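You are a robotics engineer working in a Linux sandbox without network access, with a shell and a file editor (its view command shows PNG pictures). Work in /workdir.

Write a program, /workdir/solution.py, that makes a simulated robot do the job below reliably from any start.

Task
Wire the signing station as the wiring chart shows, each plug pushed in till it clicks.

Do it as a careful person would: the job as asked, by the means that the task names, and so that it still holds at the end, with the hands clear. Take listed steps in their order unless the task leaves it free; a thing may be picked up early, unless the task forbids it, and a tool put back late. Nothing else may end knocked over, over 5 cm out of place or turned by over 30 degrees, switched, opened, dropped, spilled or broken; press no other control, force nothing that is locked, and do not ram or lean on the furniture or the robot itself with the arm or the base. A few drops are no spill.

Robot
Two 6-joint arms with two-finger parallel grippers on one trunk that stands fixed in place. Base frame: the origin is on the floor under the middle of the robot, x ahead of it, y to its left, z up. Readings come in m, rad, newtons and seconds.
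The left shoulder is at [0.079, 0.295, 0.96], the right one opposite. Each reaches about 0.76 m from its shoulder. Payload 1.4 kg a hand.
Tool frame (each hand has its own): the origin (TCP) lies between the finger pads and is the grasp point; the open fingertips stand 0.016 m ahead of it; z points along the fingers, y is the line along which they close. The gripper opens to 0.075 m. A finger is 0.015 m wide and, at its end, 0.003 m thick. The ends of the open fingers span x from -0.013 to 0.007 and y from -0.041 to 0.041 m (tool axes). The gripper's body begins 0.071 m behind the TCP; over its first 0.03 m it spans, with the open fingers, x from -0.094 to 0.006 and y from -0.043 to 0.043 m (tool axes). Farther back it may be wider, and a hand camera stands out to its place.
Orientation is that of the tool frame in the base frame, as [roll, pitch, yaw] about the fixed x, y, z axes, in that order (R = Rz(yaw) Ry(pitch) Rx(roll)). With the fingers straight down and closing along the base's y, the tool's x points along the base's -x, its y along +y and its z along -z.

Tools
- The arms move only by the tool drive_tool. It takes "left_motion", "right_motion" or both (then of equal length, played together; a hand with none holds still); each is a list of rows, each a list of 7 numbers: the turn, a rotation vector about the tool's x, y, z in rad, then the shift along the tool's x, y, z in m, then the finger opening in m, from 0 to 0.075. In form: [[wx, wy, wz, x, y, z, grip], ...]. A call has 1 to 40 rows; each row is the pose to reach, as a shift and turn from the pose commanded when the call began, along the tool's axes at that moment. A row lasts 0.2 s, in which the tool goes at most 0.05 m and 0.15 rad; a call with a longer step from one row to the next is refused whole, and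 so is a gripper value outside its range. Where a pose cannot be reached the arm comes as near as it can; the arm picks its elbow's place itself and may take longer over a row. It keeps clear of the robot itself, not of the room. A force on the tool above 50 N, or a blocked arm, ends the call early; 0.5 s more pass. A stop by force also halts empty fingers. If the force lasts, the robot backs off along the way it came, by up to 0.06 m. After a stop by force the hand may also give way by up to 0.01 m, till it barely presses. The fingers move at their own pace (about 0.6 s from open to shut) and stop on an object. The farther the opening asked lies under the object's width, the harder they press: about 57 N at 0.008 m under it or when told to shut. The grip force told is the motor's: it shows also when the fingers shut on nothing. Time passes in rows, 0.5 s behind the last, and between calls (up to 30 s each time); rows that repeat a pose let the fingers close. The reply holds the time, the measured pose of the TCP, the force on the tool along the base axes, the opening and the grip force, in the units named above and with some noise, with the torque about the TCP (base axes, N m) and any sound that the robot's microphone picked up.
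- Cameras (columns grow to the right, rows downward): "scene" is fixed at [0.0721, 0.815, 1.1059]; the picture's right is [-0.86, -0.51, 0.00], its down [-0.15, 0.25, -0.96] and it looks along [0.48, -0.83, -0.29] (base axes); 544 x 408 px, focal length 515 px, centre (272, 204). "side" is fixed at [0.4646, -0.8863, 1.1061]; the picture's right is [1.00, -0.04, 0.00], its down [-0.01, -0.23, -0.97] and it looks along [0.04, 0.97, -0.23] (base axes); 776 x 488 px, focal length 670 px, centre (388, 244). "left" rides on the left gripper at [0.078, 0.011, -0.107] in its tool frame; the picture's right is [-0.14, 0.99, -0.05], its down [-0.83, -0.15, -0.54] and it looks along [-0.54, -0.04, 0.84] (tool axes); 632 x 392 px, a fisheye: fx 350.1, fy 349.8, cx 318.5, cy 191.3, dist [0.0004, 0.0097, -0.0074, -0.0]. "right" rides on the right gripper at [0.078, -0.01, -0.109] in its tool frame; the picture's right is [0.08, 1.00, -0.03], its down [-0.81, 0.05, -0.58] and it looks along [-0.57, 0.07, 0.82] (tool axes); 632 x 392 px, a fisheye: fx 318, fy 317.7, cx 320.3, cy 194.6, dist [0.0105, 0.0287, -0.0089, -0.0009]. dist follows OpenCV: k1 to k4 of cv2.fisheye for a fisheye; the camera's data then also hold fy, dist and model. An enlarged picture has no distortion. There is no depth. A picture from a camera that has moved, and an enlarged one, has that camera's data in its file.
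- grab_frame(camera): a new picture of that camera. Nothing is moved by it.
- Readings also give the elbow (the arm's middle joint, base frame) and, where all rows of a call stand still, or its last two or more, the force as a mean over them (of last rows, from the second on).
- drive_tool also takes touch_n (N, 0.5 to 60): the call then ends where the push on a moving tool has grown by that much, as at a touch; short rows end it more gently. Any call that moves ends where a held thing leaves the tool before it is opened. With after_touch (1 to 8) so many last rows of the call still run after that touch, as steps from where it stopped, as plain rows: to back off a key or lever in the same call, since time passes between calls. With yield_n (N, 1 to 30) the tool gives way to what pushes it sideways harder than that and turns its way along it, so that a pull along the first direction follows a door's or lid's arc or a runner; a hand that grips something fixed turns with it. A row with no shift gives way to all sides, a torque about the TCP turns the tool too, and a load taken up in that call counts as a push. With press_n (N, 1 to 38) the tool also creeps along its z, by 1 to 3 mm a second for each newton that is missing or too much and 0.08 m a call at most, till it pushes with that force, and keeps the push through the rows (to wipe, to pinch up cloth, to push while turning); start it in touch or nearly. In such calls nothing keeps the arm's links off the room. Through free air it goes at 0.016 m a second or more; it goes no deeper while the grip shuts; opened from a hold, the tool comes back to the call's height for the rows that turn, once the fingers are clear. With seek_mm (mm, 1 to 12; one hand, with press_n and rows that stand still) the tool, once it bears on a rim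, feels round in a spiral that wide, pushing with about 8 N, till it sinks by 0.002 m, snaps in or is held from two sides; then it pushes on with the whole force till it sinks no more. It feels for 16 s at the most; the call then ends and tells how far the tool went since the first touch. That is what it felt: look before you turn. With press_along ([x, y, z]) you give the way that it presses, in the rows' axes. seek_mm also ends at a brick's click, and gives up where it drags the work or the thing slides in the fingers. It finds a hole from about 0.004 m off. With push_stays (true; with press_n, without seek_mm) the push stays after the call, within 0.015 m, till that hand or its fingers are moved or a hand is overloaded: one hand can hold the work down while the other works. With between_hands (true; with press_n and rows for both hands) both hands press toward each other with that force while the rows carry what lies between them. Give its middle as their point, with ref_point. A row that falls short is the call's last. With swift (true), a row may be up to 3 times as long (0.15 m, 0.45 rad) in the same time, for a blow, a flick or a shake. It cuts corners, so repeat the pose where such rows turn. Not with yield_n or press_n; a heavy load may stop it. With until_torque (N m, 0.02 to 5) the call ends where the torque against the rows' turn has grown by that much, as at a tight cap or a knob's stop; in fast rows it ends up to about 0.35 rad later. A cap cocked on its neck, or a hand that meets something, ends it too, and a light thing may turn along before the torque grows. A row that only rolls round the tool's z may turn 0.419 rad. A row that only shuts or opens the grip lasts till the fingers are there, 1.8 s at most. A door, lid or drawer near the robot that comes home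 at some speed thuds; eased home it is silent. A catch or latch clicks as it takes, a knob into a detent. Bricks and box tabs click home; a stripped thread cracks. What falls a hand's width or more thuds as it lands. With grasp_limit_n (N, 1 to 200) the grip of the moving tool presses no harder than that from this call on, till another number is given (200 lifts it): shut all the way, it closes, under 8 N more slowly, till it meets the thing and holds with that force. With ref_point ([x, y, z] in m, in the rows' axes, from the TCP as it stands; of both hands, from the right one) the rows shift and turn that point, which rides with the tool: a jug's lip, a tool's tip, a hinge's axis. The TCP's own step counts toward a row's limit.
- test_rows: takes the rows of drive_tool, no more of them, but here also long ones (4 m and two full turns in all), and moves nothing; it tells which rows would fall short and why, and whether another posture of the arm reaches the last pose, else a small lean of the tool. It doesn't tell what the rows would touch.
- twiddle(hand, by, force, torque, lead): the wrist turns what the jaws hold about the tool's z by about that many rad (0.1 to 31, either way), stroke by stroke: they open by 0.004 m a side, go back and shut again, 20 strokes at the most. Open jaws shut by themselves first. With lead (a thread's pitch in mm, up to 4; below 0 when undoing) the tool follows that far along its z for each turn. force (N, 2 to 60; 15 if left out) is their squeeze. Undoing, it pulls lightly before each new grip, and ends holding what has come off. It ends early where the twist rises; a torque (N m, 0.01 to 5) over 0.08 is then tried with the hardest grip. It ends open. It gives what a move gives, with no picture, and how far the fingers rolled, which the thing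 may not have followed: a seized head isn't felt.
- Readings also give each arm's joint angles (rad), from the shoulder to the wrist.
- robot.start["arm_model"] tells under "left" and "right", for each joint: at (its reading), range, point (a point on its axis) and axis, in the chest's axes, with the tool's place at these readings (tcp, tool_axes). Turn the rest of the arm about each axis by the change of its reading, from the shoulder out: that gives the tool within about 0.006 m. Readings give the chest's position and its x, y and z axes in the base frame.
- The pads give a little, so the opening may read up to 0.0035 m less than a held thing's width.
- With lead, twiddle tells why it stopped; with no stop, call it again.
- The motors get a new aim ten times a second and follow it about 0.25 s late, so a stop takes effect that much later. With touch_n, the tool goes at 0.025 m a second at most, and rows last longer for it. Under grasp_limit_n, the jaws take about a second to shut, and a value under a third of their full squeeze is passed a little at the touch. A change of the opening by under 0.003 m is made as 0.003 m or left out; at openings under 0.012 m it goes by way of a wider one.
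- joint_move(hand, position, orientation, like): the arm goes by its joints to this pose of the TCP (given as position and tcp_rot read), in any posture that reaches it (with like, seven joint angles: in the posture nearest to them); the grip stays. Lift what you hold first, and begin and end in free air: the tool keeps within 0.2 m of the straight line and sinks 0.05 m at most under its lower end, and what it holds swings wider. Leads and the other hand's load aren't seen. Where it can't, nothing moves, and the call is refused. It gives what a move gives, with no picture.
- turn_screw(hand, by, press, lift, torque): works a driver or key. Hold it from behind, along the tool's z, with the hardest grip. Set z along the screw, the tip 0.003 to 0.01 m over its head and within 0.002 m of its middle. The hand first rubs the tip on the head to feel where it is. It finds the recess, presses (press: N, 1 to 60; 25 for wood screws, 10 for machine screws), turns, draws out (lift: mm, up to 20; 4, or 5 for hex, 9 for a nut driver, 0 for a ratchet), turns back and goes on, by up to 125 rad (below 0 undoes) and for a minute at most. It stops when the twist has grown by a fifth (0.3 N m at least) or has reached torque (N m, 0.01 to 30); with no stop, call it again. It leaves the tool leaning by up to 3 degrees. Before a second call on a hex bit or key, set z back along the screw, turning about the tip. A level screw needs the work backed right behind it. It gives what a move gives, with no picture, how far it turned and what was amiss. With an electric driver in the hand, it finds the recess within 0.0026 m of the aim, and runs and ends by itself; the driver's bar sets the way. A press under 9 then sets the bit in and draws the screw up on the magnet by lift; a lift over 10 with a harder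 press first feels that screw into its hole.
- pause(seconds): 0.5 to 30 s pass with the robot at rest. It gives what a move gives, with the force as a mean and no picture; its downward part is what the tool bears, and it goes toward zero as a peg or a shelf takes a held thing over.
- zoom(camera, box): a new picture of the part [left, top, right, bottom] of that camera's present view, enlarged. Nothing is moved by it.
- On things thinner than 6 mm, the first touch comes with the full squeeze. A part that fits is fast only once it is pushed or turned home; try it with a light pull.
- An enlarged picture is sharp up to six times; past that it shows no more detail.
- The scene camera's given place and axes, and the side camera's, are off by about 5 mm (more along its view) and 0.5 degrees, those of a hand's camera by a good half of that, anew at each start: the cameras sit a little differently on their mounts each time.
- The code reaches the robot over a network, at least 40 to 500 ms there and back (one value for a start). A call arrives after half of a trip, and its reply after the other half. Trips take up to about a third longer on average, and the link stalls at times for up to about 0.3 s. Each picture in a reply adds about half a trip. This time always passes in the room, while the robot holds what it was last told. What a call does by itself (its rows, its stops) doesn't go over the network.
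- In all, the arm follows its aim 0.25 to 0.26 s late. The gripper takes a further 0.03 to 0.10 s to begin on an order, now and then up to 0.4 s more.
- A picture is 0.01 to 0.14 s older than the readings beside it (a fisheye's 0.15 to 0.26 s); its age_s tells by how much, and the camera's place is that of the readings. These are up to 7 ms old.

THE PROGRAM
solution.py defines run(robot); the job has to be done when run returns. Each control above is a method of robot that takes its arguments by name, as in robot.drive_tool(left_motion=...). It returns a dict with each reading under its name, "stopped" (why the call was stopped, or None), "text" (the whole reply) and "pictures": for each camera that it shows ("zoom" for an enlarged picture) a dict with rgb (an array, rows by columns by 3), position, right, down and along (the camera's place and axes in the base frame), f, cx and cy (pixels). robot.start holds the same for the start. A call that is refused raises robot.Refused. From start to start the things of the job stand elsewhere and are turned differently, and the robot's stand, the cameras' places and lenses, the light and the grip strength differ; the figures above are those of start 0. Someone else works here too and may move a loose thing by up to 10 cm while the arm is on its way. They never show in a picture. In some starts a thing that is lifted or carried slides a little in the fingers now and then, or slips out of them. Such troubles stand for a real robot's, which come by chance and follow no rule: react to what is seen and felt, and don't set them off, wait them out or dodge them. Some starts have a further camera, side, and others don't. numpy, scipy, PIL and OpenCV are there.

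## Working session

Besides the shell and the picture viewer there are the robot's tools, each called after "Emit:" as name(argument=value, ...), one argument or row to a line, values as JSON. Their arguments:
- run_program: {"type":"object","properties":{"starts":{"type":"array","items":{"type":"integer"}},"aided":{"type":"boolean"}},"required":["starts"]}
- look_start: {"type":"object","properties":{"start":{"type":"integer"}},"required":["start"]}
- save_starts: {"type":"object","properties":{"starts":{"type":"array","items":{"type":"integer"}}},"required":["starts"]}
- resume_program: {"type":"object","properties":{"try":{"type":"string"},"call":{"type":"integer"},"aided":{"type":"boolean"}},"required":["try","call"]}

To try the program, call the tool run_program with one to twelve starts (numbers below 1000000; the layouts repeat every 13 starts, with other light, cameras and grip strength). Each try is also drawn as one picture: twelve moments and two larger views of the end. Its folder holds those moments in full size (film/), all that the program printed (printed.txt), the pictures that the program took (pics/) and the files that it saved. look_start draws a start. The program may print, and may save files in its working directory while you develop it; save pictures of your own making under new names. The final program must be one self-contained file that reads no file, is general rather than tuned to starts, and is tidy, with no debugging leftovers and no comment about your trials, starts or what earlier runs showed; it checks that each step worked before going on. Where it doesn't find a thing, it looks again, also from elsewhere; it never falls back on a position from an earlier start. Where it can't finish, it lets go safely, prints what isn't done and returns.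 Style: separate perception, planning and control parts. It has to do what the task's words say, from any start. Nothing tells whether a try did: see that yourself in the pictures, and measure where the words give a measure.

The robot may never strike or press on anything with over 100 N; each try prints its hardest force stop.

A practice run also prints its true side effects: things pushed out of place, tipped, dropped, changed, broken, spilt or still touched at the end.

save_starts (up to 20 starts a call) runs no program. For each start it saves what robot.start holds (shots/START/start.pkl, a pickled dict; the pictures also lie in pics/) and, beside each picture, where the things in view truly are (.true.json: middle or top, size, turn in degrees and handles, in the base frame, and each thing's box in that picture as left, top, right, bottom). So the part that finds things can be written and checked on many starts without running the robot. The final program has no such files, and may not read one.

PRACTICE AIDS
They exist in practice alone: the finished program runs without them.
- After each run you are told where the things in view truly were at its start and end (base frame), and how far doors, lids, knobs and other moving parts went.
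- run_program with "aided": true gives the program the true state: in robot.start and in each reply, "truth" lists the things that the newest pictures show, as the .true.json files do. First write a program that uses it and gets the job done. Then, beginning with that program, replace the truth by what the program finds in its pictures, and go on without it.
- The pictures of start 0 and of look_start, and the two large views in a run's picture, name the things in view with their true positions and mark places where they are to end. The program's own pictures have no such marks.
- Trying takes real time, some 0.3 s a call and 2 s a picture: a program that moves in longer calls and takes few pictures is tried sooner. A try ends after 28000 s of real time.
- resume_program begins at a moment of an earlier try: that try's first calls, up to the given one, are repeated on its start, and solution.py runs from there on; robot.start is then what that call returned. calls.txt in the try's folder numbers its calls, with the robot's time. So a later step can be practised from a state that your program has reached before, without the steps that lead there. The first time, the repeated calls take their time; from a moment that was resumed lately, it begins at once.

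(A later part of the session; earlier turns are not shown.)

```bash
cd /workdir; dev/build.sh dev/x_scr.py; cat dev/src/a_geom.py dev/src/b_shapes.py
```

```text
1732 solution.py
"""Wires the signing station as its chart shows, pushing every plug in till it clicks.

The arms' own readings are degrees off, so the hand cameras calibrate them against the row of
devices, and all planning is done in the station frame: its origin lies on the table under the
middle of the hub's front, x points into the sockets, y to the left and z up.
"""
import contextlib
import itertools
from dataclasses import dataclass

import cv2
import numpy as np
from scipy import ndimage
from scipy.spatial import ConvexHull, QhullError
from scipy.spatial.transform import Rotation

# ======================================================================================
# Geometry
# ======================================================================================

X, Y, Z = np.eye(3)


def rotation(vector):
    return cv2.Rodrigues(np.asarray(vector, float))[0]


def frame(axes=np.eye(3), origin=(0, 0, 0)):
    pose = np.eye(4)
    pose[:3, :3], pose[:3, 3] = axes, origin
    return pose


def inverse(pose):
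    return frame(pose[:3, :3].T, -pose[:3, :3].T @ pose[:3, 3])


def apply(pose, points):
    return np.asarray(points, float) @ pose[:3, :3].T + pose[:3, 3]


def shifted(pose, shift):
    return frame(pose[:3, :3], pose[:3, 3] + shift)


def nudged(pose, step):
    """The pose shifted by step[:3] and turned about its own origin by step[3:]."""
    return frame(rotation(step[3:6]) @ pose[:3, :3], pose[:3, 3] + step[:3])


def step_of(shift):
    return np.r_[shift, 0, 0, 0]


def difference(pose, other):
    """The step that nudges `other` onto `pose`."""
    turn = Rotation.from_matrix(pose[:3, :3] @ other[:3, :3].T).as_rotvec()
    return np.r_[pose[:3, 3] - other[:3, 3], turn]


def squared_up(axes):
    return Rotation.from_matrix(np.asarray(axes, float)).as_matrix()


def unit(vectors):
    return vectors / np.maximum(np.linalg.norm(vectors, axis=-1, keepdims=True), 1e-12)


def ramp(values, low, high):
    return np.clip((values - low) / (high - low), 0, 1)


def heading(pose):
    return np.arctan2(pose[1, 0], pose[0, 0])


def grid(*ticks):
    return np.stack(np.meshgrid(*map(np.atleast_1d, ticks), indexing="ij"), -1).astype(float)


def cloud(*ticks):
    return grid(*ticks).reshape(-1, len(ticks))


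def filled(parts):
    """Points spread through convex parts that are given by their corners."""
    return np.concatenate([((2 * part[:, None] + part) / 3).reshape(-1, 3) for part in parts]
                          + [np.empty((0, 3))])


def behind_box(points, eye, low, high):
    """Tells for each point whether the box lies between it and the eye."""
    ray = eye - points
    ray = np.where(np.abs(ray) < 1e-9, 1e-9, ray)
    a, b = (low - points) / ray, (high - points) / ray
    enter, leave = np.minimum(a, b).max(-1), np.maximum(a, b).min(-1)
    return (leave > np.maximum(enter, 0)) & (enter < 1)


def box_outline(low, high, radius, eye, spacing):
    """Samples of a rounded box's outline as the eye sees it: rows of (point, along, outward)."""
    rays = cloud(*zip(low + radius, high - radius)) - eye
    view = np.linalg.svd(rays.mean(0, keepdims=True))[2]
    rim = rays[ConvexHull(rays @ view[1:].T / (rays @ view[:1].T)).vertices]
    following = np.roll(rim, -1, 0)
    outward = unit(np.cross(rim, following))
    outward *= -np.sign(outward @ rays.mean(0))[:, None]
    samples = []
    for start, end, out, previous in zip(rim, following, outward, np.roll(outward, 1, 0)):
        bend = unit(out + previous)
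        samples.append((eye + start + radius * bend, np.cross(bend, unit(start)), bend))
        count = 1 + int(np.linalg.norm(np.cross(end, unit(start))) / spacing)
        samples += [(eye + start + share * (end - start) + radius * out, unit(end - start), out)
                    for share in (np.arange(count) + 0.5) / count]
    return np.array(samples)


class Kinematics:
    """One arm as its motors report it."""

    JOINTS = [0, 1, 3, 4, 5, 6]

    def __init__(self, start, side):
        model = start["arm_model"][side]
        chest = np.array(start["chest position"])
        self.rest = np.array(model["at"])[self.JOINTS]
        self.axes = unit(np.array(model["axis"])[self.JOINTS])
        self.points = np.array(model["point"])[self.JOINTS] + chest
        self.limits = np.array(model["range"])[self.JOINTS].T
        self.tool = frame(squared_up(np.transpose(model["tool_axes"])), model["tcp"] + chest)

    def forward(self, joints):
        """The tool's pose in the base frame, and its Jacobian."""
        pose, axes, points = np.eye(4), [], []
        for axis, point, angle in zip(self.axes, self.points, joints - self.rest):
            axes.append(pose[:3, :3] @ axis)
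            points.append(apply(pose, point))
            turn = rotation(axis * angle)
            pose = pose @ frame(turn, point - turn @ point)
        pose = pose @ self.tool
        return pose, np.c_[np.cross(axes, pose[:3, 3] - points), axes].T

    def solve(self, pose, joints, forward=None):
        """The joint angles near `joints` that bring the tool to the pose, or nearest to it."""
        for _ in range(60):
            reached, jacobian = (forward or self.forward)(joints)
            miss = difference(pose, reached)
            if np.abs(miss).max() < 1e-6:
                break
            step = np.linalg.solve(jacobian.T @ jacobian + 1e-5 * np.eye(6), jacobian.T @ miss)
            joints = np.clip(joints + step / max(1, np.abs(step).max() / 0.3), *self.limits)
        return joints


# ======================================================================================
# Shapes of the equipment (m; sizes are multiplied by the measured scale)
# ======================================================================================

# Left to right: tablet, screen, hub, router, reader. Middle (y), width, depth.
DEVICES = np.array([(0.3147, 0.1142, 0.09), (0.18, 0.0953, 0.07), (0.0, 0.2005, 0.1),
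                    (-0.185, 0.1048, 0.09), (-0.3073, 0.0807, 0.1)])
DEVICE_HEIGHT, DEVICE_RADIUS = 0.0577, 0.004

# Left to right: the device, the place along it (y) and the kind of each socket.
SOCKETS = [(0, 0, "usb"), (1, 0, "video"), (2, 0.072, "video"), (2, 0.024, "usb"),
           (2, -0.024, "usb"), (2, -0.072, "network"), (3, 0, "network"), (4, 0, "usb")]
SOCKET_HEIGHT, LABEL_HEIGHT = 0.0376, 0.018
RIMS = {"usb": (0.01343, 0.00613), "video": (0.01531, 0.00611), "network": (0.01315, 0.00952)}

# The chart leans back behind the hub.
CHART = frame(rotation(0.35 * Y), (0.22, 0, 0.17))

# Length, width and height of a plug's body and of its metal nose.
KINDS = {"white": "usb", "red": "usb", "yellow": "video", "blue": "network"}
BODIES = {"usb": (0.0305, 0.017, 0.01), "video": (0.0305, 0.02, 0.011),
          "network": (0.0305, 0.015, 0.0128)}
NOSES = {"usb": (0.01, 0.012, 0.0045), "video": (0.01, 0.014, 0.0045),
         "network": (0.014, 0.0117, 0.008)}
PLUG_RADIUS, BOOT_LENGTH, BOOT_RADIUS, CORD_RADIUS = 0.0016, 0.011, 0.0039, 0.0023

# A finger in slices along the tool's z: z, least x, greatest x, thickness.
FINGER = np.array([(0.016, -0.005, 0.004, 0.003), (0.0, -0.018, 0.006, 0.0055),
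                   (-0.02, -0.033, 0.007, 0.013), (-0.045, -0.06, 0.009, 0.025),
                   (-0.06, -0.094, 0.012, 0.03)])
PALM = [cloud((-0.094, 0.012), (-0.055, 0.055), (-0.05, -0.09)),
        cloud((-0.08, -0.015), (-0.035, 0.035), (-0.09, -0.16))]
CAMERA_BODY = cloud((0.06, 0.105), (-0.03, 0.03), (-0.095, -0.14))
FINGERTIP, FULLY_OPEN = 0.016 * Z, 0.075


def device_boxes(scale):
    return [(y * Y - width / 2 * scale * Y, y * Y + np.array([depth, width / 2, DEVICE_HEIGHT]) * scale)
            for y, width, depth in DEVICES]


def socket_middle(index, scale):
    device, along, _ = SOCKETS[index]
    return np.array([0, DEVICES[device, 0] + along * scale, SOCKET_HEIGHT * scale])


def rim_outline(index, scale):
    """Samples along the light rim of a socket: rows of (point, along, outward)."""
    width, height = np.array(RIMS[SOCKETS[index][2]]) * scale
    middle, samples = socket_middle(index, scale), []
    for side in (-1, 1):
        samples += [(middle + (0, share * width, side * height / 2), Y, side * Z)
                    for share in np.linspace(-0.36, 0.36, 5)]
        samples += [(middle + (0, side * width / 2, share * height), Z, side * Y)
                    for share in np.linspace(-0.22, 0.22, 3)]
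    return np.array(samples)


def station_outline(eye, scale):
    """The parts of the devices' outlines that stand out against the table."""
    boxes, pieces, foot = device_boxes(scale), [], 0.3 * DEVICE_RADIUS
    for low, high in boxes:
        samples = box_outline(low - 0.01 * Z, high, DEVICE_RADIUS, eye, 0.003)
        pieces.append(samples[(samples[:, 0, 2] > DEVICE_RADIUS) & (samples[:, 0, 0] < 0.05)])
        feet = [(p, Y, -X) for p in cloud(0, np.arange(low[1] + 0.005, high[1] - 0.004, 0.004), foot)]
        for y, out in ((low[1], -Y), (high[1], Y)):
            feet += [(p, X, out) for p in cloud(np.arange(0.005, 0.05, 0.004), y, foot)]
        pieces.append(np.array(feet))
    samples = np.concatenate(pieces)
    beside = samples[:, 0] + 0.002 * samples[:, 2]
    ground = eye + (beside - eye) * (eye[2] / np.maximum(eye[2] - beside[:, 2:], 1e-3))
    shown = ground[:, 0] < 0.12
    for low, high in boxes:
        shown &= ~behind_box(ground, eye, low + 3e-4, high - 3e-4)
        shown &= ~behind_box(samples[:, 0], eye, low + 0.0015, high - 0.0015)
    return samples[shown]


def finger_parts(gap):
    """Corner points of convex pieces that make up both fingers, in the tool frame."""
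    return [np.array([(x, side * (gap / 2 + y), z) for z, back, front, thick in FINGER[k:k + 2]
                      for x in (back, front) for y in (0.0006, 0.0006 + thick)])
            for side in (1, -1) for k in range(len(FINGER) - 1)]


def finger_section(z):
    """The least x, greatest x and thickness of a finger at these places along the tool's z."""
    return (np.interp(-z, -FINGER[:, 0], FINGER[:, k]) for k in (1, 2, 3))


def in_fingers(points, gap, margin):
    """Tells for each point in the tool frame whether it lies in a finger or close to one."""
    x, y, z = np.moveaxis(points, -1, 0)
    back, front, thick = finger_section(z)
    return ((z < FINGER[0, 0] + margin) & (back - 3 * margin < x) & (x < front + margin)
            & (np.abs(np.abs(y) - (gap + thick) / 2) < thick / 2 + margin))


@dataclass(eq=False)
class Plug:
    """A plug whose frame lies in the middle of its body, with x toward the nose and z up."""

    colour: str
    scale: float
    pose: np.ndarray = None

    @property
    def half(self):
        return np.array(BODIES[KINDS[self.colour]]) * self.scale / 2

    @property
    def nose(self):
        return np.array(NOSES[KINDS[self.colour]]) * self.scale

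    @property
    def middle(self):
        return self.pose[:3, 3]

    @property
    def tip(self):
        return apply(self.pose, (self.half[0] + self.nose[0]) * X)

    @property
    def gap(self):
        """How far the plug has still to go, if it sits in a socket."""
        return self.nose[0] - self.tip[0]

    def at(self, pose):
        return Plug(self.colour, self.scale, pose)

    def level(self):
        return self.at(frame(rotation(heading(self.pose) * Z), self.middle))

    def clamped(self):
        """This plug, given in the tool frame, with its sides flat against the fingers."""
        ahead, across = self.pose[:3, 0], np.sign(self.pose[1, 1]) * Y
        ahead = unit(ahead * (X + Z))
        return self.at(frame(np.c_[ahead, across, np.cross(ahead, across)], self.middle * (X + Z)))

    def before(self, socket, depth):
        """This plug in line with a socket, its tip `depth` beyond the device's front."""
        place = socket_middle(socket, self.scale) + (depth - self.half[0] - self.nose[0]) * X
        return self.at(frame(origin=place))

    def seated(self, socket):
        return self.before(socket, self.nose[0])

    def parts(self):
        """Corner points of the body, the nose and the boot."""
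        corners = cloud((-1, 1), (-1, 1), (-1, 1))
        boot = np.array([BOOT_LENGTH / 2, BOOT_RADIUS, BOOT_RADIUS]) * self.scale
        return [apply(self.pose, part) for part in (
            corners * self.half, (corners + X) * self.nose / 2 + self.half * X,
            (corners - X) * boot - self.half * X)]

    def outline(self, eye):
        """The samples of the body's outline that the boot and the cord do not cross."""
        eye = apply(inverse(self.pose), eye)
        samples = box_outline(-self.half, self.half, PLUG_RADIUS * self.scale, eye, 0.0008)
        cord = np.array([self.half[0] + 0.03, 0.0052, 0.0052])
        beyond = samples[:, 0] + 0.06 * unit(samples[:, 0] - eye)
        samples = samples[~behind_box(beyond, eye, -cord, cord * (Y + Z) - self.half * X)]
        samples = samples @ self.pose[:3, :3].T
        samples[:, 0] += self.middle
        return samples
```

```bash
cd /workdir; cat dev/src/c_percept.py
```

```text
# ======================================================================================
# Perception
# ======================================================================================


TINTS = {"yellow": (0.5, 0.5, -1), "red": (1, -0.5, -0.5), "blue": (-1, 0, 1)}


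def camera_frame(data):
    return frame(squared_up(np.c_[data["right"], data["down"], data["along"]]), data["position"])


def tints(rgb):
    """How strongly each pixel leans toward each of the leads' bright colours."""
    red, green, blue = np.moveaxis(rgb, -1, 0)
    return {"yellow": np.minimum(red, green) - blue, "red": red - np.maximum(green, blue), "blue": blue - red}


class Picture:
    """An enlarged (pinhole) picture of a hand camera. Calibration.locate gives it its poses."""

    def __init__(self, data, side, joints, gap, mount):
        self.rgb = np.asarray(data["rgb"], np.float32)
        self.focal, self.centre = data["f"], np.array([data["cx"], data["cy"]]) - 0.5
        self.side, self.joints, self.gap, self.mount = side, joints, gap, mount
        self.camera = self.tool = None
        self.matched, self.sockets = False, {}
        hand = self.silhouette(finger_parts(gap) + PALM, mount)
        self.free = np.pad(1 - hand[1:-1, 1:-1], 1)
        self.room = cv2.distanceTransform(self.free, cv2.DIST_L2, 3)
        self.table_colour = self.find_table_colour()
        smooth = cv2.GaussianBlur(self.rgb, (0, 0), 1)
        self.balanced = smooth * (np.float32([0.8, 1, 0.8]) / self.table_colour)
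        red, green, blue = cv2.split(self.balanced)
        self.grey = self.rgb.mean(2)
        self.table = ramp(green - np.maximum(red, blue), 0, 0.14)
        most, least = self.balanced.max(2) + 0.05, self.balanced.min(2)
        self.colours = {name: ramp(tint / most, 0.2, 0.45) * ramp(tint, 0.1, 0.4)
                        for name, tint in tints(self.balanced).items()}
        self.colours["white"] = ramp(least / most, 0.72, 0.8) * ramp(least - 0.4 * self.table, 0.5, 1.25)

    def find_table_colour(self):
        """The commonest colour in the half of the picture that faces away from the hand."""
        pixels = cv2.resize(self.rgb[:len(self.rgb) // 2], (48, 24), interpolation=cv2.INTER_AREA)
        pixels = pixels.reshape(-1, 3) + 1
        greenness = pixels[:, 1] - pixels[:, ::2].mean(1)
        greenness[pixels.max(1) > 2 * pixels.min(1)] = 0
        return np.median(pixels[greenness >= 0.6 * np.percentile(greenness, 90).clip(0)], 0)

    def plug_maps(self, colour):
        """A map that is high outside plugs of this colour, and an image that shows their edges."""
        red, green, blue = cv2.split(self.balanced + 0.01)
        if colour == "white":
            pale = ramp(np.log(self.balanced.min(2) + 1e-3), -1.2, -0.3)
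            shaded = ramp(np.maximum(red, blue) / green, 0.84, 0.95) * pale
            detail = self.rgb
        else:
            shaded = ramp(tints(self.balanced)[colour] / (self.balanced.max(2) + 0.05), 0.1, 0.45)
            detail = self.rgb @ np.float32(TINTS[colour])[:, None]
        return 1 - (self.colours[colour] + shaded) / 2, detail

    def project(self, points, camera=None):
        """Pixels and depths of points, given in the frame in which `camera` is."""
        local = apply(inverse(self.camera if camera is None else camera), points)
        depth = local[..., 2]
        return self.focal * local[..., :2] / np.maximum(depth, 1e-3)[..., None] + self.centre, depth

    def silhouette(self, parts, camera=None):
        mask = np.zeros(self.rgb.shape[:2], np.uint8)
        for part in parts:
            pixels = np.clip(self.project(part, camera)[0], -2e4, 2e4).round().astype(np.int32)
            cv2.fillConvexPoly(mask, cv2.convexHull(pixels), 1)
        return mask

    def shows(self, points):
        """Tells for each point whether it lies in the picture with no finger before it."""
        local = apply(self.mount @ inverse(self.camera), points)[:, None]
        rays = local + np.arange(0, 0.4, 0.002)[:, None] * unit(self.mount[:3, 3] - local)
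        hidden = (in_fingers(rays, self.gap, 0.0007) & (rays[..., 2] > -0.09)).any(1)
        return ~hidden & (np.abs(self.project(points)[0] - self.centre) < self.centre - 4).all(1)

    def normals(self, samples, camera):
        """Pixels, depths and outward directions in the picture of an outline's samples."""
        pixels, depth = self.project(samples[:, 0], camera)
        along, out = (self.project(samples[:, 0] + 1e-4 * samples[:, k], camera)[0] - pixels
                      for k in (1, 2))
        normal = unit(along)[:, ::-1] * (1, -1)
        return pixels, depth, normal * np.sign((normal * out).sum(1, keepdims=True))

    def slopes(self, points, normals, camera):
        """How many pixels each point's image moves along its normal as the point moves."""
        local = apply(inverse(camera), points)
        inward = -(normals * local[:, :2]).sum(1) / local[:, 2]
        return (np.c_[normals, inward] * self.focal / local[:, 2:]) @ camera[:3, :3].T


def sample(image, pixels):
    """The image's values at pixels of any array shape; zero outside the picture."""
    flat = np.clip(pixels, -9, 9999).astype(np.float32).reshape(-1, 2)
    padded = np.pad(flat, ((0, 1024 - len(flat) % 1024), (0, 0))).reshape(-1, 1024, 2)
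    values = cv2.remap(image, padded, None, cv2.INTER_LINEAR)
    return values.reshape(-1, *image.shape[2:])[:len(flat)].reshape(pixels.shape[:-1] + image.shape[2:])


def profiles(image, pixels, normals, steps, width):
    """The image along each normal, as a mean over a strip."""
    across = normals[:, None, None, ::-1] * (1, -1) * np.linspace(-width, width, 5)[:, None]
    lines = pixels[:, None] + steps[:, None] * normals[:, None]
    return sample(image, lines[:, :, None] + across).mean(2)


def peaks(curves, steps, preference):
    """The place and height of each curve's preferred peak; the height is 0 where there is none."""
    best = (curves * preference).argmax(1).clip(1, len(steps) - 2)
    before, top, after = (curves[np.arange(len(curves)), best + k] for k in (-1, 0, 1))
    fine = (before - after) / np.minimum(before - 2 * top + after, -1e-9) / 2
    return steps[best] + fine.clip(-1, 1) * (steps[1] - steps[0]), top * (np.abs(fine) <= 0.5)


def peak_place(score):
    """The row and column of a map's highest point, to a fraction of a cell."""
    row, column = np.unravel_index(score.argmax(), score.shape)
    return np.array([peaks(line[None], np.arange(len(line)), 1)[0][0]
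                     for line in (score[:, column], score[row])])


def correlate(image, pattern, seen):
    """How well the pattern fits the seen parts of the image at each shift, and its share seen."""
    def total(a, b):
        return cv2.matchTemplate(np.float32(seen * a), np.float32(b), cv2.TM_CCORR).astype(float)

    image, ones = image - image.mean(), np.ones_like(pattern)
    count, a, b = total(1, ones) + 0.1, total(image, ones), total(1, pattern)
    spread = (total(image ** 2, ones) - a * a / count) * (total(1, pattern ** 2) - b * b / count)
    return (total(image, pattern) - a * b / count) / np.sqrt(spread.clip(0) + 1), b / pattern.sum()


def find_edges(outside, detail, pixels, normals, reach):
    """Seeks along each normal, `reach` pixels each way, where the map `outside` (0 to 1) rises.

    Returns the offsets at which the image `detail` changes most there, and which were found.
    """
    farthest = np.ceil(reach.max(initial=0)) + 5
    steps = np.arange(-farthest, farthest + 0.1, 0.5)
    rise = 10 * ndimage.gaussian_filter1d(profiles(outside, pixels, normals, steps, 2), 4, 1, order=1)
    nearness = np.exp(-(steps / reach[:, None]) ** 2) * (np.abs(steps) <= reach[:, None] + 1)
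    rough = (rise * nearness).argmax(1)
    change = ndimage.gaussian_filter1d(profiles(detail, pixels, normals, steps, 2), 2, 1, order=1)
    offsets, strength = peaks(np.linalg.norm(change, axis=2), steps,
                              np.exp(-((steps - steps[rough, None]) / 5) ** 4))
    return offsets, (rise[np.arange(len(rough)), rough] > 0.15) & (strength > 0)


def find_rim(picture, camera, outline, reach, free):
    """Finds a socket's light rim within `reach` (m) of its expected outline.

    Returns the samples of the outline that were seen and their pixels, or None.
    """
    cell, middle = 0.00025, outline[:, 0].mean(0)
    half = np.abs(outline[:, 0] - middle).max(0)[1:]
    margin = int(reach / cell) + 2
    extent = np.round((half + 0.0015) / cell).astype(int) + margin
    face = grid(0, *(np.arange(-count, count + 1) * cell for count in extent))[0]
    pixels, depth = picture.project(face + middle, camera)
    resolution = picture.focal / depth.mean()
    if depth.min() < 0.05 or resolution * unit(middle - camera[:3, 3])[0] < 1100:
        return None
    seen = sample(free, pixels)
    thin = cv2.morphologyEx(np.log(sample(picture.grey, pixels) + 8), cv2.MORPH_TOPHAT, np.ones((9, 9)))
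    beyond = (np.abs(face[margin:-margin, margin:-margin, 1:]) - half).max(2)
    score, share = correlate(thin, np.exp(-(beyond / 0.0006) ** 2), seen)
    score *= np.clip(share / 0.45, 0, 1)
    if score.max() < 0.6:
        return None
    moved = outline.copy()
    moved[:, 0, 1:] += (peak_place(score) - margin) * cell
    pixels, _, normals = picture.normals(moved, camera)
    steps = np.arange(-6, 6.1, 0.25)
    light = profiles(picture.grey, pixels, normals, steps, 0.0008 * resolution) ** 2.2
    ridge = -ndimage.gaussian_filter1d(light, 4.5, axis=1, order=2)
    offsets, strength = peaks(ridge, steps, np.exp(-(steps / 4) ** 4))
    found = (sample(free, pixels) > 0.99) & (np.abs(offsets) < 1 + 0.0003 * resolution)
    if found.sum() < 5:
        return None
    found &= strength > 0.3 * np.median(strength[found])
    return outline[found], (pixels + normals * offsets[:, None])[found]


def station_cues(picture, scale):
    """Pairs of a map of the picture (0 to 1) and the station's points at which it should be high."""
    red, _, blue = cv2.split(picture.balanced)
    shade = picture.balanced.mean(2)
    plain, dark = ((1 - picture.table) * ramp(shade, *limits) for limits in ((1.1, 0.8), (0.75, 0.55)))
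    navy = ramp((blue - red) / (blue + 0.1), 0.15, 0.35)
    strokes = cv2.morphologyEx(np.log(cv2.GaussianBlur(picture.grey, (0, 0), 0.6) + 8),
                               cv2.MORPH_TOPHAT, np.ones((7, 7)))
    lettering = ramp(cv2.GaussianBlur(strokes, (0, 0), 0.006 * picture.focal), 0.03, 0.15)
    fronts, tops, ground = [], [], []
    for low, high in device_boxes(scale):
        ys = np.linspace(low[1] + 0.005, high[1] - 0.005, int((high[1] - low[1]) / 0.015))
        fronts.append(cloud(0, ys, (0.005, 0.047)))
        tops.append(cloud((0.012, 0.025), ys, high[2]))
        ground.append(cloud((-0.006, -0.025), ys, 0))
    ground.append(cloud((0, 0.02), (0.39, 0.41, -0.365, -0.385), 0))
    below = np.array([socket_middle(k, scale) * Y for k in range(len(SOCKETS))])[:, None]
    labels = below + cloud(0, np.linspace(-0.017, 0.017, 8), LABEL_HEIGHT) * scale
    blanks = below + np.r_[cloud(0, (-0.024, 0.024), LABEL_HEIGHT),
                           cloud(0, (-0.012, 0.012), (0.007, 0.027))] * scale
    screen = cloud(0.062, DEVICES[1, 0] + np.linspace(-0.035, 0.035, 5), (0.075, 0.095, 0.115))
    return [(picture.table, np.concatenate(ground)), (plain, np.r_[fronts[0], fronts[4]]),
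            (dark * (1 - navy), np.concatenate(fronts[1:3] + tops[1:3])),
            (navy, np.r_[fronts[3], tops[3]]), (ramp(shade, 0.9, 1.2), screen),
            (lettering, np.concatenate(labels)), (plain * (1 - lettering), np.concatenate(blanks))]


def search_station(picture, camera, spread, scale):
    """The step of the camera, within the covariance `spread`, under which the devices fit best."""
    cues = [((2.5 * cue - 1.5) * picture.free, points) for cue, points in station_cues(picture, scale)]
    random, root = np.random.default_rng(0), np.linalg.cholesky(spread + 1e-10 * np.eye(6))

    def rate(draws):
        steps = draws @ root.T
        axes = np.float32(Rotation.from_rotvec(steps[:, 3:]).as_matrix() @ camera[:3, :3])
        score = -(draws ** 2).sum(1)
        for cue, points in cues:
            local = np.float32(points - (camera[:3, 3] + steps[:, None, :3])) @ axes
            pixels = picture.focal * local[..., :2] / np.maximum(local[..., 2:], 1e-3)
            score += sample(cue, pixels + picture.centre).sum(1)
        return score

    draws = 1.3 * random.normal(size=(6000, 6))
    draws = draws[np.argsort(-rate(draws))[:300]]
    scores = rate(draws)
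    for round_ in range(60):
        leaders = np.argsort(-scores)[random.integers(300 - 5 * round_, size=300)]
        first, second = draws[random.integers(300, size=(2, 300))]
        trials = draws[leaders] + random.uniform(0.05, 0.7, (300, 1)) * (first - second)
        rated = rate(trials)
        draws[rated > scores] = trials[rated > scores]
        scores = np.maximum(scores, rated)
    return root @ draws[scores.argmax()]


class Calibration:
    """A Kalman filter over the station's place and scale and the errors of both arms.

    Each arm has joint offsets, joint errors that grow with the angle, and an offset and lean of
    its camera. The play in the joints is estimated anew for every picture.
    """

    STATION = np.array([0.53, 0.0, 0.741, 0.0, 1.0])
    STATION_SPREAD = [0.045, 0.12, 0.01, 0.17, 0.04]
    ARM_SPREAD = [0.03, 0.03, 0.04, 0.06, 0.06, 0.05] + [0.015] * 6 + [0.001] * 3 + [0.006] * 3
    PLAY = np.array([0.003, 0.002, 0.003, 0.003, 0.003, 0.003])
    TYPICAL_JOINTS = np.array([0.2, 0.5, 1.9, 0.4, 1.7, 0.2])

    def __init__(self, arms):
        self.arms = arms
        count = len(self.ARM_SPREAD)
        self.slots = {side: np.r_[:5, 5 + k * count:5 + (k + 1) * count] for k, side in enumerate(arms)}
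        self.state = np.r_[self.STATION, np.zeros(2 * count)]
        precision = np.diag(np.array(self.STATION_SPREAD + 2 * self.ARM_SPREAD) ** -2.0)
        for side, arm in arms.items():
            tip = arm.forward(self.TYPICAL_JOINTS)[1][:3] / 0.007
            offsets = self.slots[side][5:11]
            precision[np.ix_(offsets, offsets)] += tip.T @ tip
        self.spread = np.linalg.inv(precision)

    @property
    def scale(self):
        return self.state[4]

    @property
    def station(self):
        """The station frame in the base frame."""
        return frame(rotation(self.state[3] * Z), self.state[:3])

    def forward(self, side, joints, values=None):
        """The tool's true pose in the station frame at these readings, and its Jacobian."""
        values = np.r_[self.state[self.slots[side]], np.zeros(6)] if values is None else values
        station, offsets, gains, lean, play = np.split(values, [5, 11, 17, 23])
        pose, jacobian = self.arms[side].forward(
            joints + offsets + gains * (joints - self.TYPICAL_JOINTS) + play)
        base = inverse(frame(rotation(station[3] * Z), station[:3]))
        return base @ pose @ nudged(np.eye(4), lean), np.kron(np.eye(2), base[:3, :3]) @ jacobian

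    def camera(self, picture, values):
        """The camera's pose, and how it and the scale change with the values."""
        def place(v):
            return self.forward(picture.side, picture.joints, v)[0] @ picture.mount
        pose = place(values)
        steps = 1e-6 * np.eye(len(values))
        change = np.transpose([difference(place(values + step), pose) for step in steps])
        return pose, np.vstack([change, steps[4]]) / 1e-6

    def locate(self, picture, covered=(), taken=()):
        """Sets the picture's true poses, and learns from it if it shows enough of the station.

        `covered` are convex parts in the tool frame that hide the view, `taken` plugged sockets.
        """
        slots = np.r_[self.slots[picture.side], len(self.state) + np.arange(6)]
        state = np.r_[self.state, np.zeros(6)]
        spread = np.pad(self.spread, (0, 6))
        spread[-6:, -6:] = np.diag(self.PLAY ** 2)
        own = spread[np.ix_(slots, slots)]
        camera, change = self.camera(picture, state[slots])
        picture.camera, picture.tool = camera, camera @ inverse(picture.mount)
        free = np.float32(picture.room > 0.006 * picture.focal)
        free *= 1 - picture.silhouette(covered, picture.mount)
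        doubt = (change @ own @ change.T)[:6, :6]
        shift = np.zeros(len(slots))
        if np.trace(doubt[3:, 3:]) > 0.02 ** 2:
            step = search_station(picture, camera, doubt, self.scale)
            for _ in range(3):
                reached, change = self.camera(picture, state[slots] + shift)
                wanted = difference(nudged(camera, step), reached) + change[:6] @ shift
                shift = own @ change[:6].T @ np.linalg.solve(change[:6] @ own @ change[:6].T, wanted)
        sockets = {}
        for stage, reach in enumerate((0.008, 0.005, 0.003, 0.002, 0.0015)):
            camera, change = self.camera(picture, state[slots] + shift)
            scale = self.scale + shift[4]
            if stage in (1, 3):
                sockets = {k: find_rim(picture, camera, rim_outline(k, scale), reach, free)
                           for k in range(len(SOCKETS)) if k not in taken}
                sockets = {k: rim for k, rim in sockets.items() if rim}
            slopes, misses, errors, sought = self.measure(picture, camera, scale, reach, sockets, free)
            slopes = slopes @ change
            misses = misses + slopes @ shift
            for _ in range(4):
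                left = misses - slopes @ shift
                weights = errors ** -2.0 / (1 + (left / (reach / 3)) ** 2) ** 2
                precision = slopes.T @ (weights[:, None] * slopes)
                shift = np.linalg.solve(precision + np.linalg.inv(own), slopes.T @ (weights * misses))
        fitting = np.sum(np.abs(left) < 0.001)
        picture.stats = fitting, len(left), sought, shift @ np.linalg.solve(own, shift), shift[-6:]  #DBG
        if fitting < max(10, 0.4 * sought) and not (sockets and fitting >= 0.4 * sought):
            return
        gain = spread[:, slots] @ np.linalg.inv(own)
        self.state = (state + gain @ shift)[:-6]
        spread -= gain @ (own - np.linalg.inv(precision + np.linalg.inv(own))) @ gain.T
        self.spread = (spread + spread.T)[:-6, :-6] / 2
        picture.tool = self.forward(picture.side, picture.joints, state[slots] + shift)[0]
        picture.camera = picture.tool @ picture.mount
        picture.matched, picture.sockets = True, sockets

    @staticmethod
    def measure(picture, camera, scale, reach, sockets, free):
        """How far (m) the seen edges and sockets lie from the expected ones.

        Returns their slopes by camera pose and scale, the misses, their errors, and how many were
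        sought.
        """
        samples = station_outline(camera[:3, 3], scale)
        pixels, depth, normals = picture.normals(samples, camera)
        shown = (depth > 0.05) & (sample(free, pixels) * sample(picture.room, pixels) > 0.02 * picture.focal)
        samples, pixels, depth, normals = samples[shown], pixels[shown], depth[shown], normals[shown]
        offsets, found = find_edges(picture.table, picture.rgb, pixels, normals,
                                    np.maximum(reach * picture.focal / depth, 2))
        edges = samples[found], (pixels + normals * offsets[:, None])[found]
        samples, seen = map(np.concatenate, zip(edges, *sockets.values()))
        points, (pixels, _, normals) = samples[:, 0], picture.normals(samples, camera)
        slopes = picture.slopes(points, normals, camera)
        resolution, slopes = np.linalg.norm(slopes, axis=1), unit(slopes)
        device = (np.abs(points[:, 1:2] - DEVICES[:, 0]) - DEVICES[:, 1] / 2).argmin(1)
        growth = (slopes * (points - np.outer(DEVICES[device, 0], Y))).sum(1) / scale
        errors = np.where(np.arange(len(points)) < found.sum(), np.hypot(0.002, 2 / resolution),
                          np.hypot(0.0001, 0.4 / resolution))
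        return (np.c_[-slopes, np.cross(slopes, points - camera[:3, 3]), growth],
                ((seen - pixels) * normals).sum(1) / resolution, errors, shown.sum())
```

```bash
cd /workdir; cat dev/src/d_plugs.py dev/src/e_plan.py
```

```text
def find_mount(picture):
    """The camera's pose on the tool that puts both open fingertips where they are seen, or None."""
    dull = 1 - np.max(list(picture.colours.values()), 0)
    fingers = dull * (1 - picture.table) * ramp(picture.balanced.mean(2), 0.85, 0.55)
    tips = cloud(0.004, np.array([-1, 1]) * (picture.gap / 2 + 0.0015), 0.014)
    mount = picture.mount
    for _ in range(3):
        pixels, depth = picture.project(tips, mount)
        model = cv2.GaussianBlur(np.float32(picture.silhouette(finger_parts(picture.gap), mount)), (0, 0), 2)
        radius, slopes, misses = int(0.006 * picture.focal / depth.mean()), [], []
        for tip, pixel in zip(tips, pixels):
            window = grid(*[np.arange(-2 * radius, 2 * radius + 1)] * 2) + pixel
            score, _ = correlate(sample(fingers, window), sample(model, window[radius:-radius, radius:-radius]),
                                 sample(np.ones_like(model), window))
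            if score.max() < 0.85:
                return None
            slope = picture.slopes(np.array([tip, tip]), np.eye(2), mount)
            slopes.append(np.c_[-slope, np.cross(slope, tip - mount[:3, 3])])
            misses.append(peak_place(score) - radius)
        slopes, spread = np.concatenate(slopes), np.repeat([0.003, 0.006], 3)
        misses = np.concatenate(misses) + slopes @ difference(mount, picture.mount)
        step = np.linalg.solve(slopes.T @ slopes + np.diag(spread ** -2), slopes.T @ misses)
        mount = nudged(picture.mount, step)
    return mount


def find_lead_ends(marked):
    """The upper ends (across, up) of the largest U among the marked cells, or no ends."""
    labels, _ = ndimage.label(marked)
    for label in np.argsort(-np.bincount(labels.ravel())[1:])[:5] + 1:
        cells = np.argwhere(labels == label)
        low, size = cells.min(0), np.ptp(cells, axis=0)
        thirds = [cells[(3 * (cells[:, 0] - low[0]) // (size[0] + 1)) == k] for k in range(3)]
        if size.min() > 15 and thirds[1][:, 1].max() < low[1] + size[1] / 2:
            return [side[side[:, 1] > side[:, 1].max() - 8].mean(0) for side in thirds[::2]]
    return []


def read_wiring(picture):
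    """The colour of the lead that the chart gives each socket, or None.

    The chart draws the sockets to scale; the two that no bright lead ends in take the white one.
    """
    board = apply(CHART, grid(0, np.arange(-0.3, 0.3, 0.002), np.arange(-0.14, 0.16, 0.002))[0])
    sheet = sample(cv2.GaussianBlur(picture.rgb, (0, 0), 0.8), picture.project(board)[0])
    sheet /= np.median(sheet[100:200, 30:90], (0, 1)) + 1
    inked = tints(sheet)
    strongest = np.max(list(inked.values()), 0)
    drawn = cv2.morphologyEx(strongest, cv2.MORPH_TOPHAT, np.ones((15, 15))) > 0.15
    ends = [(end, colour) for colour, tint in inked.items()
            for end in find_lead_ends(drawn & (tint == strongest))]
    if len(ends) != 6:
        return None
    places, colours = zip(*sorted(ends, key=lambda end: -end[0][0]))
    readings = []
    for sockets in itertools.combinations(range(len(SOCKETS)), 6):
        along = np.array([socket_middle(k, 1)[1] for k in sockets])
        slope, offset = np.polyfit(along, places, 1)
        wiring = [dict(zip(sockets, colours)).get(k, "white") for k in range(len(SOCKETS))]
        readings.append((np.abs(np.outer(along, slope) + offset - places).max() / slope[0], wiring))
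    miss, wiring = min(readings)
    dbg("CHART", round(miss, 4), round(sorted(readings)[1][0], 4), wiring)  #DBG
    fitting = all(KINDS[colour] == kind for colour, (_, _, kind) in zip(wiring, SOCKETS))
    return wiring if fitting and miss < 0.012 else None


def fit_plug(picture, guess, spread, reaches=(0.004, 0.0025, 0.0015, 0.001)):
    """Fits a plug to its outline. `spread` tells how far off the guess may be, in its own axes.

    Returns the plug and the share of its visible outline that fits.
    """
    axes = np.kron(np.eye(2), guess.pose[:3, :3])
    prior = axes @ np.diag(np.asarray(spread) ** -2.0) @ axes.T
    maps, plug, step = picture.plug_maps(guess.colour), guess, np.zeros(6)
    for reach in reaches:
        samples = plug.outline(picture.camera[:3, 3])
        pixels, depth, normals = picture.normals(samples, picture.camera)
        shown = picture.shows(samples[:, 0])
        if shown.sum() < 12 or depth.min() < 0.04:
            return guess, 0
        offsets, found = find_edges(*maps, pixels, normals, np.maximum(reach * picture.focal / depth, 1.5))
        found &= shown
        slopes = picture.slopes(samples[found, 0], normals[found], picture.camera)
        resolution, slopes = np.linalg.norm(slopes, axis=1), unit(slopes)
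        slopes = np.c_[slopes, np.cross(samples[found, 0] - plug.middle, slopes)]
        misses, errors = offsets[found] / resolution + slopes @ step, np.hypot(0.0002, 0.6 / resolution)
        for _ in range(5):
            left = misses - slopes @ step
            weights = errors ** -2 / (1 + (left / np.maximum(errors, reach - 0.001)) ** 2) ** 2
            precision = slopes.T @ (weights[:, None] * slopes) + prior
            step = np.linalg.solve(precision, slopes.T @ (weights * misses))
        plug = guess.at(nudged(guess.pose, step))
    return plug, np.sum(np.abs(left) < 1.5 * errors) / shown.sum()


def track_plug(picture, guess, spread):
    """The plug near its guessed pose, or None; it may have slid or turned a little."""
    plug, fitting = fit_plug(picture, guess, spread, (0.0015, 0.0012, 0.001))
    for step in np.r_[np.zeros((1, 6)), np.eye(6), -np.eye(6)] * (0.005, 0.004, 0.004, 0.2, 0.25, 0.2):
        enough, wider, better = (0.7, 2, 0.15) if step.any() else (0.85, 1, 0.05)
        if fitting > enough:
            break
        other = fit_plug(picture, guess.at(guess.pose @ nudged(np.eye(4), step)), wider * np.asarray(spread))
        plug, fitting = other if other[1] > fitting + better else (plug, fitting)
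    picture.fitting = fitting  #DBG
    return plug if fitting > 0.45 else None


def track_held(picture, guess):
    """The plug in the fingers, or None; it may have slid or tilted between them.

    Its shiny nose can pass for a part of its body, so a rise of its tip takes clear evidence.
    """
    spread = np.array([0.0004, 0.001, 0.0005, 0.008, 0.06, 0.008])
    plug, fitting = fit_plug(picture, guess, spread, (0.0015, 0.0012, 0.001))
    if fitting < (0.85 if np.linalg.norm(plug.tip - guess.tip) < 0.001 else 0.97):
        fits = [(fitting + 0.03, plug, fitting)]
        for step in cloud(0, 0, np.linspace(-0.006, 0.006, 5), 0, np.linspace(-0.36, 0.36, 5), 0):
            plug, fitting = fit_plug(picture, guess.at(guess.pose @ nudged(np.eye(4), step)),
                                     np.maximum(spread, 0.001), (0.0025, 0.0015, 0.001))
            fits.append((fitting - 6 * np.linalg.norm(plug.middle - guess.middle), plug, fitting))
        _, plug, fitting = max(fits, key=lambda fit: fit[0])
        steady = fit_plug(picture, guess, np.minimum(spread, 0.005), (0.0005, 0.0005))
        if fitting < min(steady[1] + (0.25 if plug.tip[2] > guess.tip[2] else 0.05), 0.935):
            plug, fitting = steady
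    picture.fitting = fitting  #DBG
    return plug if fitting > 0.45 else None


def table_in_view(picture, scale, raised):
    """Marks the pixels of the table top that neither the hand, a device nor a raised plug hides."""
    top = cv2.erode(np.uint8(picture.table > 0.5), np.ones((7, 7)))
    if top.any():
        top = cv2.dilate(cv2.fillConvexPoly(top, cv2.convexHull(cv2.findNonZero(top)), 1), np.ones((21, 21)))
    hiding = [cloud(*zip(low, high + 0.08 * Z)) for low, high in device_boxes(scale)]
    hiding += [part for plug in raised for part in plug.parts()]
    hiding = [part for part in hiding if picture.project(part)[1].max() > 0.02]
    return np.float32(top * picture.free * (1 - picture.silhouette(hiding)))


def find_plugs(picture, colour, scale, raised=()):
    """The plugs of one colour that lie on the table, the clearest first."""
    shape, cell = Plug(colour, scale), 0.002
    length, width, height = shape.half
    seen = table_in_view(picture, scale, raised)
    tint = picture.colours[colour] * seen
    strongest = cv2.dilate(cv2.blur(tint, (5, 5)), np.ones((1 + int(0.2 * picture.focal),) * 2))
    tint = ramp(tint / np.maximum(strongest, 0.4), 0.2, 0.75)
    places = grid(np.arange(-0.4, 0, cell), np.arange(-0.55, 0.55, cell), 1.5 * height)[:, :, 0]
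    thick = cv2.blur(sample(tint, picture.project(places)[0]), (5, 5)) > 0.85
    places = places[thick] - 0.5 * height * Z
    places = places[::1 + len(places) // 1500]
    along = np.linspace(-length + 0.002, length - 0.002, 6)
    body = cloud(along, (0.002 - width, width - 0.002), height)
    boot = cloud(-length - np.linspace(0.002, 0.016, 8), 0, 0.001)
    around = np.r_[cloud(along[1:-1], (-width - 0.006, width + 0.006), 0),
                   cloud(-length - 0.008, (-0.009, 0.009), 0),
                   cloud(length + np.array([0.006, 0.011, 0.016]), (-0.001, 0.001), height)]
    yaws = np.linspace(-np.pi, np.pi, 40, endpoint=False)
    signed, scores = 2 * tint - seen, np.zeros((len(places), len(yaws)))
    for cue, points in ((signed, np.r_[body, boot]), (0.7 * (1 - seen) - signed, around)):
        for k, yaw in enumerate(yaws):
            pixels = picture.project(places[:, None] + points @ rotation(yaw * Z).T)[0]
            scores[:, k] += sample(cue, pixels).mean(1) / 2
    fits, plugs = [], []
    while scores.size and scores.max() > 0.6 and len(fits) < 12:
        place, k = np.unravel_index(scores.argmax(), scores.shape)
        plug, fitting = fit_plug(picture, shape.at(frame(rotation(yaws[k] * Z), places[place])),
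                                 (0.004, 0.004, 0.001, 0.04, 0.04, 0.15))
        whole = all(sample(tint, picture.project(apply(plug.pose, part))[0]).mean() > share
                    for part, share in ((body, 0.45), (boot, 0.3)))
        fits.append((fitting * scores.max() * (fitting > 0.5 and whole), plug))
        scores[np.ix_(np.linalg.norm(places - places[place], axis=1) < 0.012, np.cos(yaws - yaws[k]) > 0)] = 0
    for rating, plug in sorted(fits, key=lambda fit: -fit[0]):
        apart = (np.abs(apply(inverse(other.pose), plug.middle)) > (0.035, 0.012, 1) for other in plugs)
        if rating and all(map(any, apart)):
            plugs.append(plug)
    return plugs


def find_cords(picture, scale, plugged, loose):
    """For each colour, points on top of the cord; from a plugged end it sinks down to the table."""
    around = np.ones((1 + int(0.015 * picture.focal),) * 2)
    seen = cv2.erode(table_in_view(picture, scale, [*plugged, *loose]), around)
    cords = {}
    for colour, tint in picture.colours.items():
        places = cloud(np.arange(-0.4, 0, 0.002), np.arange(-0.55, 0.55, 0.002), 0)
        raised, lying = ([np.linalg.norm((places - end.middle)[:, :2], axis=1)
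                          for end in ends if end.colour == colour] for ends in (plugged, loose))
        rise = ramp(np.array(raised), 0.16, 0.05).sum(0) * ramp(np.array(lying), 0.04, 0.1).prod(0)
        places[:, 2] = np.clip(rise * SOCKET_HEIGHT, CORD_RADIUS, SOCKET_HEIGHT)
        cords[colour] = places[sample(tint * seen, picture.project(places)[0]) > 0.5] + CORD_RADIUS * Z
    return cords


# ======================================================================================
# Planning
# ======================================================================================

SHORT_LEAD = 0.18


def hand_pose(position, yaw, lean):
    """A tool pose whose fingers point down and, by `lean`, toward the heading `yaw`."""
    return frame(rotation(yaw * Z) @ rotation(-lean * Y) @ np.diag([-1.0, 1, -1]), position)


def wiggle(step, size, pattern):
    """Steps that rock a plug about all its axes, as one works a tight plug in, and end at `step`."""
    share = np.linspace(0, 1, 25)[:, None]
    phases = 2 * np.pi * share * (1.5, 1.1, 2.4) + pattern * np.array([2.4, 1.1, 3.1])
    turns = size * np.radians([3.5, 2.5, 4.5]) * np.sin(phases) * np.minimum(2 * np.sin(np.pi * share), 1)
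    return step + np.c_[0 * turns, turns]


@dataclass
class Grasp:
    """A tool pose in a plug's frame, the opening to come with and the width to close on."""

    plug: Plug
    hold: np.ndarray
    opening: float
    width: float
    play: float
    cost: float

    def tool(self, plug):
        return plug.level().pose @ self.hold


@dataclass
class Scene:
    """What stands in the way: the devices, the plugs in them, the loose plugs and the cords."""

    scale: float
    plugged: list
    loose: dict  # by the socket that each is meant for
    cords: dict  # by colour

    def first_to_plug(self, socket, wiring, left_out):
        """This socket, or one whose plug has to go first so that it does not end up under a lead."""
        ends = [k for k in self.loose if wiring[k] == wiring[socket]]
        swept = cloud((-0.14, 0), socket_middle(socket, self.scale)[1] + np.array([-0.037, 0.037]))
        if np.ptp(lead_ends(socket, wiring)) < SHORT_LEAD:
            # A short lead moves as a whole, so its nearer plug goes first, and it ends up hanging free.
            swept = np.concatenate([cloud((-0.14, 0), lead_ends(socket, wiring) + np.array([0.037, -0.037]))]
                                   + [self.loose[k].middle[None, :2] - (0.06, 0) for k in ends])
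            socket = max((k for k in ends if k == socket or k not in left_out),
                         key=lambda k: self.loose[k].middle[0])
        for k, plug in self.loose.items():
            place = plug.middle[:2]
            if k not in ends + left_out and ((swept.min(0) < place) & (place < swept.max(0))).all():
                return self.first_to_plug(k, wiring, left_out + ends)
        return socket

    def is_clear(self, tool, opening, margin):
        """Tells whether the hand keeps off the devices, the plugs in them and the table."""
        boxes = device_boxes(self.scale)
        boxes += [(low + 0.055 * X, high + 0.075 * Z) for low, high in boxes]
        boxes += [(filled(plug.parts()).min(0) * (X + Y), filled(plug.parts()).max(0)) for plug in self.plugged]
        points = apply(tool, filled(finger_parts(opening) + PALM + [CAMERA_BODY]))
        return (apply(tool, CAMERA_BODY)[:, 2].min() > 0.015 + margin and not any(
            ((points > low - margin) & (points < high + margin)).all(1).any() for low, high in boxes))

    def is_way_clear(self, plug, start, goal):
        """Tells whether the shut hand can go straight between two poses, also past the hanging cords."""
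        around = self.around(plug, own_cord=False)
        hanging = around[around[:, 2] > 0.017]
        tools = (nudged(start, share * difference(goal, start)) for share in np.linspace(1, 0.2, 9))
        return all(self.is_clear(tool, 0.02, 0.002)
                   and not in_fingers(apply(inverse(tool), hanging), 0.01, 0.005).any() for tool in tools)

    def around(self, plug, own_cord):
        """Points of the other plugs and cords, and if asked for of this plug's own cord."""
        cords = [points for colour, points in self.cords.items() if own_cord or colour != plug.colour]
        others = [other for other in (*self.plugged, *self.loose.values()) if other is not plug]
        return np.concatenate(cords + [filled(part for other in others for part in other.parts())])

    def grasps(self, plug, choices, own_cord=True):
        """The choices that leave the hand room, the best first.

        Each is a pose of the fingertips in the plug's frame, the width between them and a cost.
        """
        found, around = [], apply(inverse(plug.level().pose), self.around(plug, own_cord))
        for (tips, width, cost), most in itertools.product(choices, (0.008, 0.004)):
            hold = tips @ frame(origin=-FINGERTIP)
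            x, y, z = apply(inverse(hold), around[around[:, 2] > tips[2, 3]]).T
            back, front, thick = finger_section(z)
            near = (back - 0.003 < x) & (x < front + 0.003)
            left, right = (np.min((side * y - thick - width / 2)[near & (side * y > 0)] / 2, initial=most)
                           for side in (1, -1))
            play, (left, right) = min(left, right), np.maximum([left, right], 0.0015)
            grasp = Grasp(plug, hold @ frame(origin=(left - right) / 2 * Y), width + left + right, width,
                          play, cost + 1500 * max(0.004 - play, 0) - 100 * most)
            if self.is_clear(grasp.tool(plug), grasp.opening, 0.003):
                found.append(grasp)
        return sorted(found, key=lambda grasp: grasp.cost)

    def plugging_grasps(self, plug):
        """Grasps from behind, with which the plug can be pushed into a socket."""
        choices = []
        for choice in itertools.product(*map(enumerate, ((-0.003, -0.006, 0), (0.45, 0.36), (0.0028, 0.006)))):
            ranks, (along, lean, height) = zip(*choice)
            choices.append((hand_pose((along, 0, height - plug.half[2]), 0, lean), 2 * plug.half[1],
                            np.dot(ranks, (0.3, 1, 2.5))))
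        return [grasp for grasp in self.grasps(plug, choices) if grasp.play > 0.0015]

    def shifting_grasps(self, plug):
        """Grasps on the plug or its cord, by which it can be laid at a better place."""
        tips = (-0.003, 0, 0.002 - plug.half[2])
        choices = [(hand_pose(tips, back, lean), 2 * plug.half[1], abs(lean) + back - 1)
                   for lean, back in itertools.product((0.1, 0.35, -0.25), (0, np.pi))]
        return sorted(self.grasps(plug, choices) + self.cord_grasps(plug), key=lambda grasp: grasp.cost)

    def cord_grasps(self, plug):
        """Grasps along the cord behind the plug."""
        cord = apply(inverse(plug.level().pose), self.cords[plug.colour])
        spot, choices = frame(origin=(-0.025, 0, -plug.middle[2])), []
        for rank in range(8):
            x, y, _ = apply(inverse(spot), cord).T
            across = y[(np.abs(x + 0.01) < 0.004) & (np.abs(y) < 0.008)]
            aside = np.median(across) if len(across) else 0
            spot = spot @ frame(rotation(-np.arctan(aside / 0.01) * Z), (-0.01, aside, 0))
            for turn, lean, back in itertools.product((0, 0.5, -0.5), (0.3, 0.55), (0, np.pi)):
                choices.append((spot @ hand_pose((0, 0, 0), turn + back, lean), 0.008 + 0.02 * abs(turn),
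                                0.7 * rank + 2 * abs(turn) + lean + back))
            if not len(across):
                break
        return self.grasps(plug, choices, own_cord=False)

    def shifts(self, plug, socket):
        """Pairs of a grasp and the tool pose that lays the plug down at a better place, the best first."""
        for grasp, place in itertools.product(self.shifting_grasps(plug), self.free_places(plug, socket)):
            goal = place @ grasp.hold
            if self.is_way_clear(plug, shifted(grasp.tool(plug), 0.012 * Z), shifted(goal, 0.006 * Z)):
                yield grasp, goal

    def free_places(self, plug, socket):
        """Poses on the table with room around them, toward the plug's socket: one for each heading."""
        around, places = self.around(plug, own_cord=False), []
        toward = np.clip(socket_middle(socket, self.scale)[1] - plug.middle[1], -0.05, 0.05)
        ideal = np.array([-0.085, plug.middle[1] + toward, plug.middle[2]])

        def cost(pose):
            beyond = np.abs(apply(inverse(pose), around)[:, :2] + (0.012, 0)) - (0.04, plug.half[1])
            return np.linalg.norm(pose[:3, 3] - ideal) - 6 * np.min(beyond.max(1), initial=0.025)

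        for yaw in np.array([0, 0.5, 1]) * np.sign(heading(plug.pose)):
            shifts = cloud(np.arange(-0.06, 0.021, 0.01), np.arange(-0.07, 0.071, 0.01), 0)
            places.append(min((frame(rotation(yaw * Z), ideal + shift) for shift in shifts), key=cost))
        return sorted(places, key=lambda pose: cost(pose) + 0.05 * abs(heading(pose)))


def lead_ends(socket, wiring):
    """Where along the row (y) the lead that belongs in this socket is to end."""
    return [socket_middle(k, 1)[1] for k, colour in enumerate(wiring) if colour == wiring[socket]]


def pair_up(plugs, sockets):
    """Gives the loose plugs of a lead its open sockets, so that the cord does not cross itself."""
    plugs = plugs[:len(sockets)]
    if len(plugs) == 2:
        leftward = Y + sum(plug.pose[:3, 1] for plug in plugs)
        return dict(zip(sockets, sorted(plugs, key=lambda plug: -apply(plug.pose, -0.035 * X) @ leftward)))
    return {min(sockets, key=lambda k: np.linalg.norm(socket_middle(k, 1) - plug.middle)): plug
            for plug in plugs}
```

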